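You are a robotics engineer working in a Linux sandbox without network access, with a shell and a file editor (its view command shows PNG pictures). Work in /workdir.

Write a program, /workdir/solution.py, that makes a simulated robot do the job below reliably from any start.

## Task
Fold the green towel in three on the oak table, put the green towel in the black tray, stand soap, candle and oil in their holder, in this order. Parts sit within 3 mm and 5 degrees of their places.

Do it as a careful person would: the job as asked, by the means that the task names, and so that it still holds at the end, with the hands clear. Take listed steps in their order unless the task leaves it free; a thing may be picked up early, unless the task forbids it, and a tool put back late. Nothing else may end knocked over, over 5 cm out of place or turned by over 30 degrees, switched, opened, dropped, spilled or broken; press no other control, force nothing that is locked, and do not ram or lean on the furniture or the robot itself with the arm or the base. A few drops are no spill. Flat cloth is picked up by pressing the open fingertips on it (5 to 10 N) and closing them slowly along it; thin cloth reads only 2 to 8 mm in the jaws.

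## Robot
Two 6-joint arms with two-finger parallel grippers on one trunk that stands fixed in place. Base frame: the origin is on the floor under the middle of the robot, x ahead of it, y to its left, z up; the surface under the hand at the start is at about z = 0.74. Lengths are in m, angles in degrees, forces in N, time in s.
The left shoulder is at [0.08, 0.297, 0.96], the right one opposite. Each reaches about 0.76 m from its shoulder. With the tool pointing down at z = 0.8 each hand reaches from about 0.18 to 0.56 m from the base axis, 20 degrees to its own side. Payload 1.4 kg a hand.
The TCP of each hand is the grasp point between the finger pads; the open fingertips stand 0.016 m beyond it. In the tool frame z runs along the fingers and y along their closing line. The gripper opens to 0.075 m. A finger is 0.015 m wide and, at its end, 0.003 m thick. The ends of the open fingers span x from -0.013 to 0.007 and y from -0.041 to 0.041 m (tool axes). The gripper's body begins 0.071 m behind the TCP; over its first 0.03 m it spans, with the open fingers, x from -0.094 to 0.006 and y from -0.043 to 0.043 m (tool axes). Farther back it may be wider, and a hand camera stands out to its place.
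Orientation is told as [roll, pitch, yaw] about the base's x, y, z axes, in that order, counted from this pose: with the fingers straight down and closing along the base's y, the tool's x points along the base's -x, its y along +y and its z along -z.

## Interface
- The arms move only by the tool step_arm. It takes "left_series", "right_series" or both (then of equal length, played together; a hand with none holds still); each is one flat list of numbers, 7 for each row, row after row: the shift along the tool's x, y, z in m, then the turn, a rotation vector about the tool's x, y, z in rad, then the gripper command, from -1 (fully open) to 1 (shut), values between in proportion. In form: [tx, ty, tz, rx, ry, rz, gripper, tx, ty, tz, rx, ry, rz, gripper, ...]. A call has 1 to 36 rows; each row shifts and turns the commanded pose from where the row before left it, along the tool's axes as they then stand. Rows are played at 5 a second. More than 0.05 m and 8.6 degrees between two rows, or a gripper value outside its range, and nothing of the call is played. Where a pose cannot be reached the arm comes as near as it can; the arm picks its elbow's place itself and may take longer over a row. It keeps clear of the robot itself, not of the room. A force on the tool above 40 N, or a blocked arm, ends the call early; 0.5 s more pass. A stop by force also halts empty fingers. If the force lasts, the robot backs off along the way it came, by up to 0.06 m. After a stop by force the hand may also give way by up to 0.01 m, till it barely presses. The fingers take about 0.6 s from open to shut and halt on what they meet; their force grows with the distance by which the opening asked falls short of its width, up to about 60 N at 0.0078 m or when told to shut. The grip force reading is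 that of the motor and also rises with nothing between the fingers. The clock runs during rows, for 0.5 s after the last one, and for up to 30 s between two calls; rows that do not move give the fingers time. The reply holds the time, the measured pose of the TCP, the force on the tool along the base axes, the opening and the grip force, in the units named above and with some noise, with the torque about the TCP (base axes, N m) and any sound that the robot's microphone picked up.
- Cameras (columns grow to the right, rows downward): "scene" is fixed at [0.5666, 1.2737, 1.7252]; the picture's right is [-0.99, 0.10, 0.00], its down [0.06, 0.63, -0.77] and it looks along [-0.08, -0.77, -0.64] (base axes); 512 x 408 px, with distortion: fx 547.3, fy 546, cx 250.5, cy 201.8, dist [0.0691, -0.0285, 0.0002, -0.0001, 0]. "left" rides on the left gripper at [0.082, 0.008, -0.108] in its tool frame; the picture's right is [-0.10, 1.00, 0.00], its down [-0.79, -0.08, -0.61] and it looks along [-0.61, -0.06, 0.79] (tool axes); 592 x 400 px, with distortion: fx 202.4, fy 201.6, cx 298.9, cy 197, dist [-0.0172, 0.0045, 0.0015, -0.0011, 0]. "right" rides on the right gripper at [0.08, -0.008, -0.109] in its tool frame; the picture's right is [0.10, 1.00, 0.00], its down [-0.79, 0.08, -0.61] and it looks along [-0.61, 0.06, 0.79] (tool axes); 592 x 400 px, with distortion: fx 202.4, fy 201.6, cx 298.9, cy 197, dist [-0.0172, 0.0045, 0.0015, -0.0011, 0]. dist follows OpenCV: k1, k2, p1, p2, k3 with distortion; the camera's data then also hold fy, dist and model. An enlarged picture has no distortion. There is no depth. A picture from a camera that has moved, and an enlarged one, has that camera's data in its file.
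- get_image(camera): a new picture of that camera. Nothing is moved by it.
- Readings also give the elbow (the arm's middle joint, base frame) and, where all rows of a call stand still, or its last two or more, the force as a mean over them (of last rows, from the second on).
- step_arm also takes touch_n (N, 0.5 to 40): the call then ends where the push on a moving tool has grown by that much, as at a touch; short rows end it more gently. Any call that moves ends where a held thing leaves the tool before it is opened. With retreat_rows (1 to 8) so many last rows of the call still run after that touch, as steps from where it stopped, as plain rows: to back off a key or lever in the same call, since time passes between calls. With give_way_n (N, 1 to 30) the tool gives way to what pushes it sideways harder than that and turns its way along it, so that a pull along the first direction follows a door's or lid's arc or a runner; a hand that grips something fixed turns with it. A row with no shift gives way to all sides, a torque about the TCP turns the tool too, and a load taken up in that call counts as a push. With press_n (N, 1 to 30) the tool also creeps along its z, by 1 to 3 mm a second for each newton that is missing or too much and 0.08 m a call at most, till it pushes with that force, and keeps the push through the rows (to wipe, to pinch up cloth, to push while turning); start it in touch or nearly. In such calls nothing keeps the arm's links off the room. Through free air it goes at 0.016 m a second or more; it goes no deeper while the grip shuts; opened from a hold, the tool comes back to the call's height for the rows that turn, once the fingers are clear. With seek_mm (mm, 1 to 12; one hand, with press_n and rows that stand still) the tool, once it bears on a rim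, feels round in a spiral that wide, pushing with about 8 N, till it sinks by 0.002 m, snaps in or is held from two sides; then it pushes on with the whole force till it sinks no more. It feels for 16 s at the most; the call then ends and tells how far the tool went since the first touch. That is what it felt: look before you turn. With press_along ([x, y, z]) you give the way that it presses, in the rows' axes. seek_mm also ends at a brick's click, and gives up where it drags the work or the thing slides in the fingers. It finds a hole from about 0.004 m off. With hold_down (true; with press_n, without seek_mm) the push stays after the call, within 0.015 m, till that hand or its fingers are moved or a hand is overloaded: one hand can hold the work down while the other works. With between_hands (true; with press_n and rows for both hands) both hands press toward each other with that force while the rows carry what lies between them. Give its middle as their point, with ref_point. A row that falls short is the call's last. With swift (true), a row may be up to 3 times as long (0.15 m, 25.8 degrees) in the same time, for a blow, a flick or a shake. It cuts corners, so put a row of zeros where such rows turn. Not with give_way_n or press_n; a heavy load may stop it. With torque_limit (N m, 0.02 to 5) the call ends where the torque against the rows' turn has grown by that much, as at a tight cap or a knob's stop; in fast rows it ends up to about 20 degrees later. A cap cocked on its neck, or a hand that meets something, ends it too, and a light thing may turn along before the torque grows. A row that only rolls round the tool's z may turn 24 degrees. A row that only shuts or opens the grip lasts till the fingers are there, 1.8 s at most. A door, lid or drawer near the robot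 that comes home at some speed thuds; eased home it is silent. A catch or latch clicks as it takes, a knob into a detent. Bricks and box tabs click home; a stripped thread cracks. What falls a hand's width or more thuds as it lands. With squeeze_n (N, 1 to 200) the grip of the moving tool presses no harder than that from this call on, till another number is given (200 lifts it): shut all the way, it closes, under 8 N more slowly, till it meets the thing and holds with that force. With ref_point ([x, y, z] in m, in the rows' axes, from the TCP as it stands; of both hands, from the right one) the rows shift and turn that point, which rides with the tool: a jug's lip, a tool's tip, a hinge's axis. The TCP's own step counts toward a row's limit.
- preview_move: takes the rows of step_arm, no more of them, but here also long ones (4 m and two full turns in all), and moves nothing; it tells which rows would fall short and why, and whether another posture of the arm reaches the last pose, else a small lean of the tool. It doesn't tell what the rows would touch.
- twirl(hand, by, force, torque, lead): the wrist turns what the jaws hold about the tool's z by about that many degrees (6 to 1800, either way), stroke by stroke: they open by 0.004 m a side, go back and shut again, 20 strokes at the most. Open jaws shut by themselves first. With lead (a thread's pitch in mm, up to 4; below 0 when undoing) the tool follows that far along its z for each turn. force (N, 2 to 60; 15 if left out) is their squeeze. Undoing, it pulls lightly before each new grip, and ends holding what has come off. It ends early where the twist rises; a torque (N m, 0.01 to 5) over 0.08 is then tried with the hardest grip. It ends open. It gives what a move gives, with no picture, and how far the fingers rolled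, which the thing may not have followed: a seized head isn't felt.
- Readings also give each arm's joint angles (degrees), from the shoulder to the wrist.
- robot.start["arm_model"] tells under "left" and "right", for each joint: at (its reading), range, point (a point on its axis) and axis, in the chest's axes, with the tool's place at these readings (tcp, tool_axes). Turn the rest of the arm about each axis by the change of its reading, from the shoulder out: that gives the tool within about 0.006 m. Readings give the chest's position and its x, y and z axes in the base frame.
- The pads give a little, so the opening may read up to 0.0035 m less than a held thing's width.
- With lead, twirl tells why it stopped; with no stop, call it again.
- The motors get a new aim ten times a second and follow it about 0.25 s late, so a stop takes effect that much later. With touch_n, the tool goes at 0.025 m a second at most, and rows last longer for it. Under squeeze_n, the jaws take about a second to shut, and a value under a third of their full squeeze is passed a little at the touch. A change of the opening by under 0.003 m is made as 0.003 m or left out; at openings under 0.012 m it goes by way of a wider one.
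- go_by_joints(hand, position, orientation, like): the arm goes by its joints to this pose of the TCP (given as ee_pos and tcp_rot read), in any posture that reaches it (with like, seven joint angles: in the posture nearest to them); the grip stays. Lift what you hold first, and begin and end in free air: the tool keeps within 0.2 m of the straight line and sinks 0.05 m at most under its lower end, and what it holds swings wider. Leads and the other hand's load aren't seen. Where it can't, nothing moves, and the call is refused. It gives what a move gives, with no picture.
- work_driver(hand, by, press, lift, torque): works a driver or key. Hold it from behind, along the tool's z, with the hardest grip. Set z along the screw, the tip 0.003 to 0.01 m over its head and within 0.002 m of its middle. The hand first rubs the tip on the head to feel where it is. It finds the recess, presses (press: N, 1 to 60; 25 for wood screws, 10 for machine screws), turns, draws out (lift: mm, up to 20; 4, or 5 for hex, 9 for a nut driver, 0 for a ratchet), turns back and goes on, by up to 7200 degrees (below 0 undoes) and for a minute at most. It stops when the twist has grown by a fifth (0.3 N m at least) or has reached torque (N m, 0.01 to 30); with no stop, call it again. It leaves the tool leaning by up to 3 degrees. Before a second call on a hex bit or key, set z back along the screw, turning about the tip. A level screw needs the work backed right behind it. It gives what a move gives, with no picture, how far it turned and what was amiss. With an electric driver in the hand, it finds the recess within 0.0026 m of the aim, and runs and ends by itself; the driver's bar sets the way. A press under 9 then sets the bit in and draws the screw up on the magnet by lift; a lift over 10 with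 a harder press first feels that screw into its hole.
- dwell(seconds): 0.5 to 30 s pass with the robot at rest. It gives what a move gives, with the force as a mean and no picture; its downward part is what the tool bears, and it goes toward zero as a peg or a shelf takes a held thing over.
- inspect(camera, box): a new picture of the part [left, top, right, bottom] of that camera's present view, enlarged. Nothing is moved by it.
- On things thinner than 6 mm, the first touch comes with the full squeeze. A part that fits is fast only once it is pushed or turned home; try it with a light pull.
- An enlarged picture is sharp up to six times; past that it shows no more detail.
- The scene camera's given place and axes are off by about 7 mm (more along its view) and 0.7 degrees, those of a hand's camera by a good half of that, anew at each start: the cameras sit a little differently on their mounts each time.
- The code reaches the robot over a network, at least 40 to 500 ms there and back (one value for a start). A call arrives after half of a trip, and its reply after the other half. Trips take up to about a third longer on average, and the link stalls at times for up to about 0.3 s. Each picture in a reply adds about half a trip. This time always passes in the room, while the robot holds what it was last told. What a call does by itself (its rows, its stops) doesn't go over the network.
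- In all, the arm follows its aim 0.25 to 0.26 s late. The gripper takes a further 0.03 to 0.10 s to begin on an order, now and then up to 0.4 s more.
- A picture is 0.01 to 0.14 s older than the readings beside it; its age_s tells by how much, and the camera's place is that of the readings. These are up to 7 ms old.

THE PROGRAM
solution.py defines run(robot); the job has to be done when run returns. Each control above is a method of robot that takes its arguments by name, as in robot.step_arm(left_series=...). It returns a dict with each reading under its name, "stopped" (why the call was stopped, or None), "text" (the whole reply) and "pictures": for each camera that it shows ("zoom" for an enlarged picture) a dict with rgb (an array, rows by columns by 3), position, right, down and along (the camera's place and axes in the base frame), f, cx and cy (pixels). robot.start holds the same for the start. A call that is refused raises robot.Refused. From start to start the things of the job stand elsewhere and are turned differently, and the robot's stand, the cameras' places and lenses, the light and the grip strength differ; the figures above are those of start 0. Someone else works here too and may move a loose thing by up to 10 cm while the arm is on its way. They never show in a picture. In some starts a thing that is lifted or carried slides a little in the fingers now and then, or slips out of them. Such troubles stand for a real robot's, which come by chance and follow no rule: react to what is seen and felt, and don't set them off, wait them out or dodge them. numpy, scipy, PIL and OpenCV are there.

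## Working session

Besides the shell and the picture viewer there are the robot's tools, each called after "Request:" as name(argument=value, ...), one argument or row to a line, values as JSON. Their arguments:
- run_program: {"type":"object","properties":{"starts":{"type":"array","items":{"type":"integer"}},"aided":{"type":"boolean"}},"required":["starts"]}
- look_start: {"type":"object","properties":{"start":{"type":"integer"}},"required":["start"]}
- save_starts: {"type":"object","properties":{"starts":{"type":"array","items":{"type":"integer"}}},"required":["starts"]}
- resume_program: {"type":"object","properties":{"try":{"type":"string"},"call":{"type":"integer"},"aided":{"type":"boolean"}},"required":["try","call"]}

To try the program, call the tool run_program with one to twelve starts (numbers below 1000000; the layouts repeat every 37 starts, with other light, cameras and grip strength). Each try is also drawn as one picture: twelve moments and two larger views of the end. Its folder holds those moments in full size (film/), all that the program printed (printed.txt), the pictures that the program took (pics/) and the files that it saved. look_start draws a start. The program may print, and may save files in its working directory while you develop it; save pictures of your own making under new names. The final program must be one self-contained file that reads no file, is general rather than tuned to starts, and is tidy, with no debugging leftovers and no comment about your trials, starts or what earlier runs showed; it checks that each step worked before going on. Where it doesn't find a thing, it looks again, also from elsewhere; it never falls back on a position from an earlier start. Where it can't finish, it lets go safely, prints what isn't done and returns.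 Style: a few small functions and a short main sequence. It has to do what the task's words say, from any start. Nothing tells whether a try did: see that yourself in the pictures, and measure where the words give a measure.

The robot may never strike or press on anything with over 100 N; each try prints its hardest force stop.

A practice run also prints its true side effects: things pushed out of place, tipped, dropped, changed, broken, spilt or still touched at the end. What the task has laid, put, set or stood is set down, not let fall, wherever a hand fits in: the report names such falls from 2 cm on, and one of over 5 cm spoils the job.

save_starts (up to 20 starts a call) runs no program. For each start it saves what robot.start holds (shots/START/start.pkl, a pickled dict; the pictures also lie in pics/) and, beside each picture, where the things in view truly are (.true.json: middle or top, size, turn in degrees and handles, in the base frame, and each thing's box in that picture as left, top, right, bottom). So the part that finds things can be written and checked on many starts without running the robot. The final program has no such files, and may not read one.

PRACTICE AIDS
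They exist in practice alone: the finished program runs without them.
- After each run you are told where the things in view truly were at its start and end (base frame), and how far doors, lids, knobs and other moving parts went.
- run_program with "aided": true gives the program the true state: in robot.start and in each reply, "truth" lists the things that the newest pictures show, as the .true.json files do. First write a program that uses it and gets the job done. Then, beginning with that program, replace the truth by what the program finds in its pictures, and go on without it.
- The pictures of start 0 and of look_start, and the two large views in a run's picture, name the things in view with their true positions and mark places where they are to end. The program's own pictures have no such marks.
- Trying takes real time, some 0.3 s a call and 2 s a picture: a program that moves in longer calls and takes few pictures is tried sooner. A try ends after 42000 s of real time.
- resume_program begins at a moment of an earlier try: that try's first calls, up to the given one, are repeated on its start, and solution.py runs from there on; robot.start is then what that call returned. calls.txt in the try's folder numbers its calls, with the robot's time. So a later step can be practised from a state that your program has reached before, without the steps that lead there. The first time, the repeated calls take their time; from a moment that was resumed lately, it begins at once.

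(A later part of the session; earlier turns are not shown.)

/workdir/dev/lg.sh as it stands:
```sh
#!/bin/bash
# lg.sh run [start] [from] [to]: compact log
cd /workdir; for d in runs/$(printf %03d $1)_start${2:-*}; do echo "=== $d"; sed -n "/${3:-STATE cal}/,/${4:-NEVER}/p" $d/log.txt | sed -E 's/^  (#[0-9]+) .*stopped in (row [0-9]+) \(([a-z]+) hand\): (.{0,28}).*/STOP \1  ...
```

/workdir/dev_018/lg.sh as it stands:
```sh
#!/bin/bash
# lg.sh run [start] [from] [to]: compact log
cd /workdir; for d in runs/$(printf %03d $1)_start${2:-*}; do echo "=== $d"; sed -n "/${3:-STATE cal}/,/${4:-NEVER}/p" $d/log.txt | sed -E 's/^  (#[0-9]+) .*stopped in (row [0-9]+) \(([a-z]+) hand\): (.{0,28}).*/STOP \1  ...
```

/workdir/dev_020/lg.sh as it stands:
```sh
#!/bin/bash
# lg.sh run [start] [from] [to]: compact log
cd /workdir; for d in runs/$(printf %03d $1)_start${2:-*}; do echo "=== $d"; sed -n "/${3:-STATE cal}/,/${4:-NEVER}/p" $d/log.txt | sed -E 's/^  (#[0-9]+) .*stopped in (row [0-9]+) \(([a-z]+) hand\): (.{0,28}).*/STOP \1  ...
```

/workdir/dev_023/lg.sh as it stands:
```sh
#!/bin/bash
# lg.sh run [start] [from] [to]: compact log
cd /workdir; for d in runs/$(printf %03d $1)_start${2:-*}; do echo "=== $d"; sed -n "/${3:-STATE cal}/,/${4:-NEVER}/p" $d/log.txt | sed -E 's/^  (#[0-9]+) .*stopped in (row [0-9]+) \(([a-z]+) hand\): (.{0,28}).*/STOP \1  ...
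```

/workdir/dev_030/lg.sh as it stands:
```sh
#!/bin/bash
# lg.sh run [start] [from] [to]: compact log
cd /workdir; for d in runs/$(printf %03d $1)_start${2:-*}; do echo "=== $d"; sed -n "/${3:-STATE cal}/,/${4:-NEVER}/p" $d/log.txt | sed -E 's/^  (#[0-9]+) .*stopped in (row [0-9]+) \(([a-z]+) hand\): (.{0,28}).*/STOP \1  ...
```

Request:
run_program(
  starts=[3,15,24,36,10,28,30,16],
  aided=true,
)

```text
start 3: the program ran to its end; ended at 600 s after 318 calls; force stops 0; side effects: none; picture: runs/030_start3/film.png
truly, at the start (base frame, m): green towel middle [0.495, 0.007, 0.765], its own corners [[0.396, 0.096, 0.749], [0.494, 0.068, 0.743], [0.59, -0.105, 0.757], [0.513, 0.061, 0.745]], 22% lying open; oak table top [0.585, -0.03, 0.74], turned 90.0 degrees; guest tray top [0.56, -0.461, 0.745], turned -98.0 degrees; stone holder middle [0.607, 0.215, 0.755], turned 162.0 degrees; guest soap middle [0.36, 0.471, 0.77], turned -100.0 degrees; votive candle middle [0.47, 0.422, 0.767], turned 140.0 degrees; bath oil middle [0.326, 0.18, 0.782], turned 167.0 degrees
truly, at the end (base frame, m): green towel middle [0.514, -0.113, 0.756], its own corners [[0.364, 0.008, 0.743], [0.363, -0.148, 0.743], [0.539, -0.153, 0.743], [0.715, -0.133, 0.751]], 34% lying open; oak table top [0.585, -0.03, 0.74], turned 90.0 degrees; guest tray top [0.56, -0.461, 0.745], turned -98.0 degrees; stone holder middle [0.607, 0.215, 0.755], turned 162.0 degrees; guest soap middle [0.36, 0.471, 0.77], turned -100.0 degrees; votive candle middle [0.47, 0.422, 0.767], turned 140.0 degrees; bath oil middle [0.326, 0.18, 0.782], turned 167.0 degrees

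start 15: the program ran to its end; ended at 112 s after 57 calls; force stops 0; side effects: none; picture: runs/030_start15/film.png
truly, at the start (base frame, m): green towel middle [0.486, 0.015, 0.765], its own corners [[0.394, 0.092, 0.747], [0.473, 0.072, 0.743], [0.604, -0.083, 0.746], [0.472, 0.066, 0.748]], 20% lying open; oak table top [0.585, -0.03, 0.74], turned 90.0 degrees; guest tray top [0.518, -0.371, 0.745], turned -89.0 degrees; stone holder middle [0.476, 0.241, 0.755], turned -175.0 degrees; guest soap middle [0.312, 0.435, 0.77], turned 80.0 degrees; votive candle middle [0.431, 0.357, 0.767], turned 164.0 degrees; bath oil middle [0.523, 0.363, 0.782], turned -167.0 degrees
truly, at the end (base frame, m): green towel middle [0.563, -0.388, 0.769], its own corners [[0.673, -0.379, 0.75], [0.551, -0.302, 0.748], [0.498, -0.504, 0.743], [0.617, -0.328, 0.784]], 21% lying open; oak table top [0.585, -0.03, 0.74], turned 90.0 degrees; guest tray top [0.518, -0.371, 0.745], turned -89.0 degrees; stone holder middle [0.476, 0.241, 0.755], turned -175.0 degrees; guest soap middle [0.312, 0.435, 0.77], turned 80.0 degrees; votive candle middle [0.431, 0.357, 0.767], turned 164.0 degrees; bath oil middle [0.523, 0.363, 0.782], turned -167.0 degrees; black tray middle [0.518, -0.371, 0.751], turned -89.0 degrees
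EXC

start 24: the program ran to its end; ended at 734 s after 423 calls; force stops 0; side effects: none; picture: runs/030_start24/film.png
truly, at the start (base frame, m): green towel middle [0.46, 0.047, 0.766], its own corners [[0.345, 0.109, 0.748], [0.44, 0.112, 0.743], [0.586, -0.03, 0.743], [0.456, 0.113, 0.747]], 20% lying open; oak table top [0.485, 0.07, 0.74], turned 90.0 degrees; guest tray top [0.352, -0.344, 0.745], turned -95.0 degrees; stone holder middle [0.45, 0.545, 0.755], turned 66.0 degrees; guest soap middle [0.367, 0.377, 0.77], turned -162.0 degrees; votive candle middle [0.289, 0.521, 0.767], turned 123.0 degrees; bath oil middle [0.2, 0.476, 0.782], turned 176.0 degrees; black tray middle [0.352, -0.344, 0.751], turned -95.0 degrees
truly, at the end (base frame, m): green towel middle [0.36, -0.341, 0.756], its own corners [[0.531, -0.271, 0.748], [0.306, -0.318, 0.776], [0.18, -0.334, 0.758], [0.458, -0.405, 0.748]], 38% lying open; oak table top [0.485, 0.07, 0.74], turned 90.0 degrees; guest tray top [0.352, -0.344, 0.745], turned -95.0 degrees; stone holder middle [0.45, 0.545, 0.755], turned 66.0 degrees; guest soap middle [0.367, 0.377, 0.77], turned -162.0 degrees; votive candle middle [0.289, 0.521, 0.767], turned 123.0 degrees; bath oil middle [0.2, 0.476, 0.782], turned 176.0 degrees

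start 36: the program ran to its end; ended at 75 s after 34 calls; force stops 0; side effects: guest towel is still touched; picture: runs/030_start36/film.png
truly, at the start (base frame, m): green towel middle [0.54, 0.005, 0.768], its own corners [[0.471, 0.111, 0.746], [0.547, 0.068, 0.743], [0.608, -0.124, 0.744], [0.574, 0.048, 0.743]], 19% lying open; oak table top [0.535, 0.02, 0.74], turned 90.0 degrees; guest tray top [0.506, -0.349, 0.745], turned -85.0 degrees; stone holder middle [0.546, 0.203, 0.755], turned 82.0 degrees; guest soap middle [0.393, 0.326, 0.77], turned 94.0 degrees; votive candle middle [0.452, 0.396, 0.767], turned 136.0 degrees; bath oil middle [0.634, 0.384, 0.782], turned -65.0 degrees; black pebble middle [0.359, 0.881, 0.748], turned -93.0 degrees; red pebble middle [0.445, 0.889, 0.749], turned -95.0 degrees; black tray middle [0.506, -0.349, 0.751], turned -85.0 degrees
truly, at the end (base frame, m): green towel middle [0.465, -0.052, 0.764], its own corners [[0.449, -0.064, 0.742], [0.406, -0.008, 0.743], [0.466, 0.018, 0.787], [0.414, -0.084, 0.775]], 21% lying open; oak table top [0.535, 0.02, 0.74], turned 90.0 degrees; stone holder middle [0.546, 0.203, 0.755], turned 82.0 degrees; guest soap middle [0.393, 0.326, 0.77], turned 94.0 degrees; votive candle middle [0.452, 0.396, 0.767], turned 136.0 degrees; bath oil middle [0.634, 0.384, 0.782], turned -65.0 degrees; black tray middle [0.506, -0.349, 0.751], turned -85.0 degrees
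EXC

start 10: the program ran to its end; ended at 360 s after 171 calls; force stops 0; side effects: none; picture: runs/030_start10/film.png
truly, at the start (base frame, m): green towel middle [0.401, -0.114, 0.768], its own corners [[0.36, 0.003, 0.743], [0.426, -0.079, 0.743], [0.443, -0.258, 0.744], [0.422, -0.063, 0.743]], 20% lying open; oak table top [0.535, -0.08, 0.74], turned 90.0 degrees; guest tray top [0.49, -0.521, 0.745], turned -82.0 degrees; stone holder middle [0.521, 0.131, 0.755], turned 88.0 degrees; guest soap middle [0.563, 0.296, 0.77], turned -6.0 degrees; votive candle middle [0.375, 0.419, 0.767], turned -61.0 degrees; bath oil middle [0.279, 0.32, 0.782], turned -113.0 degrees
truly, at the end (base frame, m): green towel middle [0.471, -0.257, 0.758], its own corners [[0.463, -0.474, 0.777], [0.403, -0.37, 0.743], [0.306, -0.119, 0.78], [0.329, -0.179, 0.743]], 34% lying open; oak table top [0.535, -0.08, 0.74], turned 90.0 degrees; guest tray top [0.49, -0.521, 0.745], turned -82.0 degrees; stone holder middle [0.521, 0.131, 0.755], turned 88.0 degrees; guest soap middle [0.563, 0.296, 0.77], turned -6.0 degrees; votive candle middle [0.375, 0.419, 0.767], turned -61.0 degrees; bath oil middle [0.279, 0.32, 0.782], turned -113.0 degrees

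start 28: the program ran to its end; ended at 531 s after 286 calls; force stops 0; side effects: none; picture: runs/030_start28/film.png
truly, at the start (base frame, m): green towel middle [0.514, -0.077, 0.768], its own corners [[0.439, 0.024, 0.748], [0.53, -0.015, 0.743], [0.614, -0.188, 0.743], [0.525, -0.015, 0.761]], 18% lying open; guest tray top [0.5, -0.436, 0.745], turned -100.0 degrees; stone holder middle [0.47, 0.228, 0.755], turned 43.0 degrees; guest soap middle [0.278, 0.403, 0.77], turned -136.0 degrees; votive candle middle [0.387, 0.372, 0.767], turned -126.0 degrees; bath oil middle [0.314, 0.278, 0.782], turned 146.0 degrees; black tray middle [0.5, -0.436, 0.751], turned -100.0 degrees
truly, at the end (base frame, m): green towel middle [0.504, -0.439, 0.754], its own corners [[0.347, -0.475, 0.754], [0.637, -0.527, 0.762], [0.675, -0.42, 0.755], [0.388, -0.342, 0.765]], 36% lying open; oak table top [0.535, -0.08, 0.74], turned 90.0 degrees; guest tray top [0.5, -0.436, 0.745], turned -100.0 degrees; stone holder middle [0.47, 0.228, 0.755], turned 43.0 degrees; guest soap middle [0.278, 0.403, 0.77], turned -136.0 degrees; votive candle middle [0.387, 0.372, 0.767], turned -126.0 degrees; bath oil middle [0.314, 0.278, 0.782], turned 146.0 degrees

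start 30: the program ran to its end; ended at 596 s after 327 calls; force stops 0; side effects: none; picture: runs/030_start30/film.png
truly, at the start (base frame, m): green towel middle [0.492, -0.033, 0.766], its own corners [[0.388, 0.033, 0.751], [0.486, 0.029, 0.743], [0.62, -0.109, 0.743], [0.486, 0.037, 0.743]], 18% lying open; oak table top [0.535, -0.08, 0.74], turned 90.0 degrees; guest tray top [0.413, -0.448, 0.745], turned -85.0 degrees; stone holder middle [0.613, 0.168, 0.755], turned -73.0 degrees; guest soap middle [0.315, 0.2, 0.77], turned -63.0 degrees; votive candle middle [0.312, 0.361, 0.767], turned 130.0 degrees; bath oil middle [0.517, 0.342, 0.782], turned -99.0 degrees; black pebble middle [0.359, 0.781, 0.748], turned -93.0 degrees; red pebble middle [0.445, 0.789, 0.749], turned -95.0 degrees
truly, at the end (base frame, m): green towel middle [0.352, -0.119, 0.767], its own corners [[0.417, -0.057, 0.743], [0.375, -0.199, 0.745], [0.463, -0.078, 0.743], [0.38, -0.176, 0.787]], 20% lying open; oak table top [0.535, -0.08, 0.74], turned 90.0 degrees; guest tray top [0.413, -0.448, 0.745], turned -85.0 degrees; stone holder middle [0.613, 0.168, 0.755], turned -73.0 degrees; guest soap middle [0.315, 0.2, 0.77], turned -63.0 degrees; votive candle middle [0.312, 0.361, 0.767], turned 130.0 degrees; bath oil middle [0.517, 0.342, 0.782], turned -99.0 degrees

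start 16: the program ran to its end; ended at 788 s after 405 calls; force stops 0; side effects: none; picture: runs/030_start16/film.png
truly, at the start (base frame, m): green towel middle [0.402, -0.013, 0.768], its own corners [[0.291, 0.049, 0.747], [0.392, 0.048, 0.742], [0.529, -0.086, 0.743], [0.395, 0.051, 0.764]], 18% lying open; guest tray top [0.415, -0.427, 0.745], turned -93.0 degrees; stone holder middle [0.621, 0.27, 0.755], turned 11.0 degrees; guest soap middle [0.254, 0.446, 0.77], turned -29.0 degrees; votive candle middle [0.433, 0.455, 0.767], turned -173.0 degrees; bath oil middle [0.279, 0.336, 0.782], turned -2.0 degrees
truly, at the end (base frame, m): green towel middle [0.478, -0.059, 0.751], its own corners [[0.346, 0.04, 0.743], [0.322, -0.157, 0.755], [0.511, -0.193, 0.743], [0.636, -0.043, 0.743]], 49% lying open; oak table top [0.485, -0.03, 0.74], turned 90.0 degrees; guest tray top [0.415, -0.427, 0.745], turned -93.0 degrees; stone holder middle [0.621, 0.27, 0.755], turned 11.0 degrees; guest soap middle [0.254, 0.446, 0.77], turned -29.0 degrees; votive candle middle [0.433, 0.455, 0.767], turned -173.0 degrees; bath oil middle [0.279, 0.336, 0.782], turned -2.0 degrees
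```

```bash
cd /workdir; X='^aim|held thing' dev/lg.sh 30
```

```text
=== runs/030_start10
LANE [.32 -.14] 0;PINCH r 0 4.9 tilt 0 twist -60 r:c2@8;TIP .495 [24 40 48] [12 -8 31] [0 -2 31];GRASP 3.0;STRETCH [434 444 453 465] 452 l:c0@19 r:c2@12;TIP .546 [18 42 46] [9 -3 2] [7 -5 5];GRASP 2.7;STRETCH [495 516 535] 535 l:c0@20 r:c2@13;PINCH r 0 .8 tilt 0 twist -15 l:c0@21 r:c1@32;STRETCH [250] 248 l:c0@23 r:c1@32;STRETCH [246 266] 266 l:c0@21 r:c3@179;HANG [[92 40 100] [179 37 3] [132 147 486] [206 125 240]];NEAR .0 .0 [[11 138 4] [179 36 3] [280 129 44] [132 22 7]];FAILED no short edge of the towel lies open ['do_towel' 'fold_towel' 'spread_out' 'peg_near_edge'];PINCH r 0 4.9 tilt 0 twist 0 r:c0@28;TIP .512 [48 44 30] [-4 4 -3] [-3 0 5];GRASP 33.4;TIP .514 [42 48 50] [5 -5 -1] [-2 3 5];GRASP 3.4;STRETCH [449 461 471 482 490] 474 l:c2@13 r:c0@15;FAILED a hand did not get where it was sent ['do_towel' 'fold_towel' 'spread_out' 'take_short_edge' 'hang_up' 'carry' 'move'];FAILED persist it failed too often ['persist'];
=== runs/030_start15
LANE [.35 -.02] 0;PINCH r 0 6.7 tilt 28 twist -60 r:c2@25;TIP .488 [30 40 60] [2 1 8] [2 4 14];GRASP 4.4;OFF .047;STRETCH [432 442 466 476 485 494] 446 l:c0@24 r:c2@38;STOP #43 row 12 right the arm was blocked; the com;FAILED a hand did not get where it was sent ['do_towel' 'put_down' 'carry' 'move'];FAILED a hand did not get where it was sent ['do_towel' 'fold_towel' 'spread_out' 'take_short_edge' 'lift_heap' 'find_towel' 'park' 'travel' 'move'];FAILED persist it failed too often ['persist']; File "solution.py" line 2032 in run; File "solution.py" line 2148 in experiment; File "solution.py" line 897 in park; File "solution.py" line 891 in travel; File "solution.py" line 531 in move;<run_path>.Failed: a hand did not get where it was sent;
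=== runs/030_start16
LANE [.33 -.05] 0;PINCH r 0 6.2 tilt 0 twist 0 r:c2@19;TIP .493 [58 50 34] [-5 19 7] [-6 12 14];GRASP 33.9;TIP .491 [66 58 44] [-1 -4 8] [-5 -1 16];GRASP .0;TIP .493 [54 36 20] [3 10 10] [4 2 16];GRASP 32.0;TIP .494 [58 54 34] [0 8 6] [-4 4 14];GRASP 3.5;STRETCH [446 465 485 503 519 532] 525 l:c0@34 r:c2@15;TIP .499 [56 74 50] [-12 -6 -2] [13 0 11];TIP .419 [70 44 54] [-34 42 20] [-1 63 -16];GRASP 28.1;TIP .434 [40 36 36] [-29 85 62] [17 108 -16];GRASP 3.9;STRETCH [425 445 466 485 504 524 544] 544 l:c0@35;FAILED the towel slipped out of the fingers ['do_towel' 'fold_towel' 'spread_out' 'take_short_edge' 'take_diagonal' 'stretch'];PINCH r 0 7.4 tilt 0 twist 0 r:c2@61;TIP .382 [30 34 22] [5 0 32] [-6 6 37];GRASP 4.3;STRETCH [337 355 374 388 403 413 422] 407 l:c0@53 r:c2@70;TIP .512 [62 70 54] [-51 -41 -8] [-14 -3 0];TIP .49 [34 64 52] [-53 -14 4] [-12 -2 18];GRASP 4.3;STRETCH [454 474 494 512 530] 526 l:c0@55 r:c2@32;PINCH r 0 .0 tilt 16 twist 0 l:c0@51;PINCH r 1 3.5 tilt 28 twist -30 l:c0@51 r:c1@46;STRETCH [122 131 137 143] 130 l:c0@52 r:c1@46;STRETCH [137 143 148] 141 l:c0@48 r:c1@46;HANG [[179 34 72] [202 -134 185] [130 82 449] [116 -31 516]];NEAR .159 .172 [[-33 79 6] [224 -167 4] [186 50 6] [-14 -33 27]];PEG [3.5 8.2] .125 tilt [31 24] l:c0@23 r:c1@44;STRETCH [123 132 138 143] 132 l:c0@17 r:c1@47;HANG [[178 -54 56] [139 -174 179] [123 78 477] [95 -69 459]];NEAR .174 .208 [[-25 64 3] [1 -91 3] [179 -37 3] [250 -163 5]];PEG [7.0 6.2] .158 tilt [22 16] l:c0@32 r:c1@15;STRETCH [155 165 172 178] 166 l:c0@32 r:c1@18;HANG [[247 13 122] [102 -142 75] [130 98 470] [136 -69 479]];NEAR .206 .22 [[-20 92 3] [26 -105 3] [305 20 3] [141 -160 3]];PEG [4.3 3.9] .125 tilt [30 28] l:c0@55 r:c1@27;STRETCH [126 144 153 159 165] 152 l:c0@48 r:c1@25;HANG [[135 -61 141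] [130 -70 74] [101 71 453] [123 -95 492]];NEAR .219 .24 [[250 -58 3] [118 -78 3] [-36 75 10] [36 -107 4]];PEG [7.4 6.6] .19 tilt [17 8] l:c0@19 r:c1@8;STRETCH [184 191 197 210] 201 l:c0@19 r:c1@8;HANG [[197 -20 103] [108 -136 96] [128 99 473] [124 -97 502]];NEAR .236 .236 [[-9 113 3] [181 -136 3] [295 -25 3] [18 -96 24]];PEG [7.4 7.4] .136 tilt [24 24] l:c0@59 r:c1@34;STRETCH [134 141 147 152] 141 l:c0@54 r:c1@32;HANG [[201 8 128] [126 -123 114] [127 91 437] [115 -93 504]];FAILED the towel does not lie down straight ['do_towel' 'fold_towel' 'spread_out'];FAILED persist it failed too often ['persist'];
=== runs/030_start24
LANE [.33 -.03] 0;PINCH r 0 6.0 tilt 28 twist -45 r:c2@17;TIP .521 [38 52 36] [-2 -10 7] [-4 -10 12];GRASP 3.9;STRETCH [475 495 514 533] 528 l:c0@27 r:c2@28;PINCH r 0 2.2 tilt 0 twist -15 l:c0@26 r:c1@31;STRETCH [192] 192 l:c0@27 r:c1@31;STRETCH [187 198 207 216] 205 l:c0@25 r:c1@37;HANG [[136 -54 66] [140 -112 161] [110 114 488] [107 -71 483]];NEAR .253 .224 [[1 109 3] [-1 -105 3] [166 -10 3] [305 -110 3]];PEG [6.9 8.1] .126 tilt [29 28] l:c0@85 r:c1@36;STRETCH [120 130 138 145] 137 l:c0@75 r:c1@37;HANG [[135 -17 78] [138 -69 164] [97 83 428] [125 -84 460]];NEAR .181 .216 [[-64 119 3] [36 -91 3] [141 10 3] [367 -35 3]];PEG [8.9 4.0] .166 tilt [18 16] l:c0@74 r:c1@28;STRETCH [160 167 172] 165 l:c0@72 r:c1@52;HANG [[148 -21 92] [156 -60 172] [132 115 429] [136 -91 441]];NEAR .222 .242 [[53 122 3] [61 -95 3] [172 -14 3] [372 -34 3]];PEG [10.9 7.6] .125 tilt [28 28] l:c0@56 r:c1@51;STRETCH [117 124 129 133] 124 l:c0@67 r:c1@48;HANG [[132 6 121] [149 -11 184] [165 114 466] [147 -90 462]];NEAR .221 .236 [[81 101 3] [64 -100 3] [217 5 3] [366 -36 3]];PEG [9.5 7.6] .186 tilt [16 16] l:c0@42 r:c1@26;STRETCH [182 190 194 198] 188 l:c0@39 r:c1@26;HANG [[165 -26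 190] [149 -30 136] [158 86 501] [146 -100 468]];NEAR .226 .226 [[240 -34 3] [58 -115 3] [84 97 16] [342 -63 3]];PEG [6.1 7.0] .126 tilt [28 28] l:c0@78 r:c1@48;STRETCH [118 124 129] 122 l:c0@110 r:c1@46;HANG [[159 -22 196] [136 -47 140] [120 99 382] [145 -95 473]];FAILED the towel does not lie down straight ['do_towel' 'fold_towel' 'spread_out'];PINCH r 0 8.3 tilt 0 twist 0 r:c1@31;TIP .397 [72 62 52] [-25 40 -48] [-30 50 -42];TIP .396 [70 80 82] [27 32 -44] [26 53 -42];TIP .396 [114 98 58] [-34 -79 -36] [-41 -69 -31];GRASP 4.6;STRETCH [355 377 398 416 435 450 464 475 485] 468 l:c3@44 r:c1@86;PINCH r 0 5.3 tilt 16 twist 0 l:c3@35 r:c2@43;STRETCH [148 167 174 178] 171 l:c3@41 r:c2@43;STRETCH [170 176 181] 174 l:c3@45 r:c2@44;HANG [[127 9 63] [181 -27 119] [138 61 467] [123 -47 519]];NEAR .187 .17 [[169 53 4] [219 -39 2] [61 78 6] [-30 -87 6]];PEG [4.0 4.6] .125 tilt [28 28] l:c3@41 r:c2@33;STRETCH [124 141 160 176 183 189] 179 l:c3@61 r:c2@33;HANG [[98 116 72] [112 -123 55] [134 132 460] [111 -105 475]];NEAR .235 .276 [[199 154 3] [143 -133 3] [36 150 6] [-31 -121 11]];PEG [.0 5.0] .226 tilt [8 8] r:c2@32;NEAR .246 .278 [[198 154 3] [133 -133 3] [21 151 6] [-45 -120 11]];PEG [.0 5.0] .228 tilt [8 8] r:c2@31;NEAR .24 .284 [[197 154 3] [128 -133 3] [8 153 7] [-31 -122 14]];PEG [.0 7.0] .234 tilt [8 8] r:c2@29;NEAR .228 .28 [[195 155 3] [122 -133 3] [-11 149 7] [-33 -129 14]];PEG [3.4 7.0] .231 tilt [8 8] l:c3@49 r:c2@33;HANG [[284 148 65] [292 -141 62] [312 116 407] [300 -136 442]];FAR .282 [-.144 .134 -.144 .152] [[192 150 3] [185 -138 3] [11 111 13] [-42 -129 23]];PEG [4.0 5.3] .246 tilt [8 8] l:c3@27 r:c2@56;HANG [[189 154 3] [190 -137 3] [218 106 323] [174 -141 318]];FIRST .29 [.211 .009] [[191 152 3] [205 -138 3] [6 105 146] [-40 -146 146]];PACK [.3 .189] .95 ([[146 0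 3] [-146 0 3] [108 37 13] [-148 77 26]] .38 .781);END 6.9;TRAY [.34 .192] .82 .001 ([[76 0 8] [-76 0 8] [-147 278 18] [-73 175 36]] .38 .79) [-4. 8.];FAILED the towel does not lie folded in the tray ['do_towel'];FAILED persist it failed too often ['persist'];
=== runs/030_start28
LANE [.33 -.06] 0;PINCH r 0 4.4 tilt 24 twist 0 r:c2@40;TIP .493 [54 32 44] [-5 16 14] [1 4 27];GRASP 32.0;TIP .507 [58 52 34] [-3 17 2] [-3 7 12];GRASP 31.7;TIP .492 [50 46 46] [-8 17 22] [3 -10 29];GRASP 3.9;STRETCH [438 453 462 470 477] 461 l:c0@57 r:c2@38;FAILED a hand did not get where it was sent ['do_towel' 'fold_towel' 'spread_out' 'take_short_edge' 'hang_up' 'carry' 'move'];PINCH r 0 9.1 tilt 28 twist 0 r:c1@110;TIP .334 [28 40 58] [24 -10 -6] [23 -4 2];GRASP 8.6;STRETCH [304 323 335 344 354] 344 l:c2@33 r:c1@92;TIP .507 [54 28 28] [-42 -50 10] [0 -3 26];GRASP 3.1;STRETCH [477 498 518 536] 536 l:c2@37 r:c0@21;PINCH r 0 .0 tilt 0 twist 0 l:c2@36;PINCH r 1 5.7 tilt 0 twist 0 l:c2@36 r:c3@34;STRETCH [217] 212 l:c2@36 r:c3@34;STRETCH [213 222 229 234] 222 l:c2@35 r:c3@32;OFF .071;HANG [[141 -6 145] [132 -46 55] [97 123 511] [107 -131 486]];NEAR .253 .232 [[133 -34 3] [300 -63 2] [-2 122 33] [-5 -141 3]];PEG [3.9 5.2] .132 tilt [26 24] l:c2@77 r:c3@62;STRETCH [129 136 141] 133 l:c2@72 r:c3@60;HANG [[180 124 43] [125 -115 48] [116 87 512] [106 -107 460]];NEAR .29 .286 [[172 133 3] [98 -122 3] [-18 165 3] [-23 -123 3]];PEG [5.2 4.2] .236 tilt [8 8] l:c2@36 r:c3@35;HANG [[331 134 22] [307 -156 37] [303 143 443] [309 -147 445]];FAR .289 [-.144 .148 -.146 .152] [[290 139 6] [272 -155 3] [-38 146 16] [-29 -146 16]];PEG [4.7 4.7] .248 tilt [8 8] l:c1@141 r:c3@131;HANG [[218 150 33] [217 -146 33] [226 149 214] [211 -141 211]];FIRST .294 [.19 -.001] [[186 147 4] [188 -150 3] [35 149 53] [34 -145 52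]];PACK [.297 .178] .95 ([[146 0 3] [-146 0 4] [-154 137 9] [144 141 10]] .35 .782);END 12.0;TRAY [.329 .187] .9 -.005 ([[166 0 14] [-166 0 15] [-111 99 22] [104 124 25]] .36 .775) [2. 4.];
=== runs/030_start3
LANE [.33 -.09] 0;PINCH r 0 3.2 tilt 28 twist -45 r:c2@41;TIP .51 [48 38 20] [61 -100 79] [10 -22 26];GRASP 3.5;STRETCH [468 487 507 523 540] 533 l:c0@38 r:c2@33;PINCH r 0 .0 tilt 0 twist 0 l:c0@40;PINCH r 1 3.9 tilt 4 twist 0 l:c0@40 r:c1@37;STRETCH [206] 204 l:c0@40 r:c1@37;STRETCH [204 213 218 222] 211 l:c0@39 r:c1@35;HANG [[202 145 187] [150 -34 73] [108 129 491] [111 -123 488]];NEAR .257 .24 [[243 -26 3] [-8 -140 3] [-5 139 11] [284 136 3]];PEG [6.0 3.7] .14 tilt [29 24] l:c0@91 r:c1@60;STRETCH [140 149 154 158] 148 l:c0@89 r:c1@57;HANG [[96 51 105] [191 -22 60] [106 152 461] [116 -117 468]];NEAR .193 .272 [[-1 157 3] [-12 -125 3] [158 51 3] [185 -18 3]];PEG [6.2 4.1] .225 tilt [16 8] l:c0@42 r:c1@26;STRETCH [223 233 238 243] 232 l:c0@40 r:c1@24;HANG [[167 212 108] [120 -73 57] [122 149 504] [133 -131 473]];NEAR .286 .284 [[141 -74 3] [22 -131 3] [216 214 3] [29 162 20]];PEG [6.9 .0] .234 tilt [12 8] l:c0@38;NEAR .276 .284 [[141 -75 3] [25 -132 3] [214 214 3] [45 155 21]];PEG [7.4 3.9] .234 tilt [11 8] l:c0@34 r:c1@34;HANG [[318 193 119] [302 -96 79] [287 144 470] [312 -139 423]];FAR .291 [-.146 .146 -.144 .148] [[165 185 3] [177 -105 3] [13 147 18] [9 -144 14]];PEG [6.2 .0] .242 tilt [8 14] l:c0@10;FAR .277 [-.15 .144 -.142 .146] [[165 185 3] [177 -105 3] [20 147 14] [22 -144 14]];PEG [4.8 .0] .238 tilt [8 14] l:c0@15;FAR .287 [-.146 .148 -.14 .148] [[165 185 3] [183 -105 4] [24 148 14] [27 -145 14]];PEG [3.2 .9] .238 tilt [8 15] l:c0@18 r:c1@54;HANG [[224 197 13] [176 -93 3] [239 121 332] [156 120 56]];FIRST .175 [.26 .097] [[233 196 3] [91 108 3] [55 164 134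] [176 -92 4]];HANG [[227 198 8] [175 -91 3] [260 192 303] [172 127 57]];FIRST .173 [.257 .098] [[114 107 2] [176 -90 6] [43 197 148] [232 196 6]];HANG [[226 198 9] [174 -89 7] [260 193 307] [184 118 53]];FIRST .21 [.254 .085] [[128 110 5] [175 -88 7] [230 196 7] [13 187 117]];FAILED the towel's end does not lie down flat ['do_towel' 'fold_towel' 'lay_first_layer'];PINCH r 0 5.3 tilt 0 twist 0 r:c2@26;TIP .494 [48 36 34] [-2 -6 24] [-7 2 32];GRASP 5.5;STRETCH [436 456 476 494 512 529 542] 533 l:c0@47 r:c2@27;PINCH r 0 4.1 tilt 16 twist -30 l:c0@52 r:c1@10;STRETCH [140 146 150] 143 l:c0@48 r:c1@11;STRETCH [139 145 148] 141 l:c0@46 r:c1@22;HANG [[213 -9 225] [137 -52 106] [130 104 460] [144 -62 481]];NEAR .179 .142 [[31 105 3] [32 -51 3] [384 -30 11] [208 -53 3]];FAILED no short edge of the towel lies open ['do_towel' 'fold_towel' 'spread_out' 'peg_near_edge'];FAILED persist it failed too often ['persist'];
=== runs/030_start30
LANE [.32 -.11] 0;PINCH r 0 7.4 tilt 32 twist 60 r:c2@29;TIP .521 [42 52 58] [3 5 7] [2 10 14];TIP .51 [8 16 38] [-36 38 32] [-5 11 26];GRASP 3.1;STRETCH [443 454 462 468] 457 l:c0@42 r:c2@34;TIP .464 [64 72 46] [-1 -11 2] [20 -9 14];TIP .454 [74 82 54] [-80 38 4] [-50 -61 -16];TIP .456 [80 66 38] [9 -54 6] [28 -27 21];GRASP .0;TIP .461 [56 66 40] [-27 -2 9] [8 10 14];GRASP 3.4;STRETCH [449 470 489 509 527 542] 537 l:c0@41 r:c2@5;TIP .457 [106 100 26] [32 -43 -21] [59 31 15];GRASP .0;TIP .445 [14 78 82] [-65 18 -22] [-49 77 26];GRASP 4.7;STRETCH [429 449 469 489 507 519 527 533] 522 l:c0@41 r:c2@15;TIP .469 [84 46 12] [3 -47 -5] [41 -10 19];GRASP .0;TIP .47 [134 72 68] [4 -12 6] [27 17 15];TIP .473 [44 56 48] [3 -48 11] [17 -51 14];FAILED a hand did not get where it was sent ['do_towel' 'fold_towel' 'spread_out' 'take_short_edge' 'take_diagonal' 'take_lowest'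 'grasp_tip' 'move'];PINCH r 0 10.2 tilt 0 twist -30 r:c1@67;TIP .472 [58 54 38] [-9 -3 4] [-7 6 11];TIP .473 [36 52 58] [9 -2 4] [8 2 11];GRASP .6;TIP .471 [46 48 44] [-1 25 29] [-16 58 14];GRASP .0;TIP .475 [48 54 54] [7 -3 5] [4 5 11];GRASP 1.5;TIP .477 [36 52 56] [2 11 1] [6 8 10];GRASP 1.2;FAILED the hanging tip of the towel cannot be caught ['do_towel' 'fold_towel' 'spread_out' 'take_short_edge' 'take_diagonal' 'take_lowest'];FAILED persist it failed too often ['persist'];
=== runs/030_start36
LANE [.33 -.06] 0;PINCH r 0 4.8 tilt 20 twist -15 r:c2@39;STOP #24 row 16 right the arm was blocked; the com;FAILED a move was stopped: stopped in row 16 (right hand): the arm was blocked; the commanded pose is now the measured one ['do_towel' 'put_down' 'carry' 'move'];FAILED a hand did not get where it was sent ['do_towel' 'fold_towel' 'spread_out' 'take_short_edge' 'lift_heap' 'find_towel' 'park' 'travel' 'move'];FAILED persist it failed too often ['persist']; File "solution.py" line 2032 in run; File "solution.py" line 2148 in experiment; File "solution.py" line 897 in park; File "solution.py" line 891 in travel; File "solution.py" line 531 in move;<run_path>.Failed: a hand did not get where it was sent;
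```

```bash
cd /workdir; ls; wc -l dev/p*.py dev/dbg.py; cat dev/build.sh
```

```text
__pycache__
dev
dev_018
dev_020
dev_023
dev_030
pics
runs
shots
solution.py
start0
tmp
   275 dev/p0_core.py
   275 dev/p1_arm.py
   183 dev/p2_things.py
   128 dev/p3_calib.py
   120 dev/p4_cell.py
   413 dev/p5_towel.py
    37 dev/p6_lane.py
   255 dev/p7_fold.py
   240 dev/p8_items.py
    45 dev/p9_main.py
   172 dev/dbg.py
  2143 total
#!/bin/bash
cd /workdir; cat dev/p[0-9]_*.py dev/dbg.py dev/$1.py > solution.py; python -m py_compile solution.py
python /workdir/dev/undef.py
```

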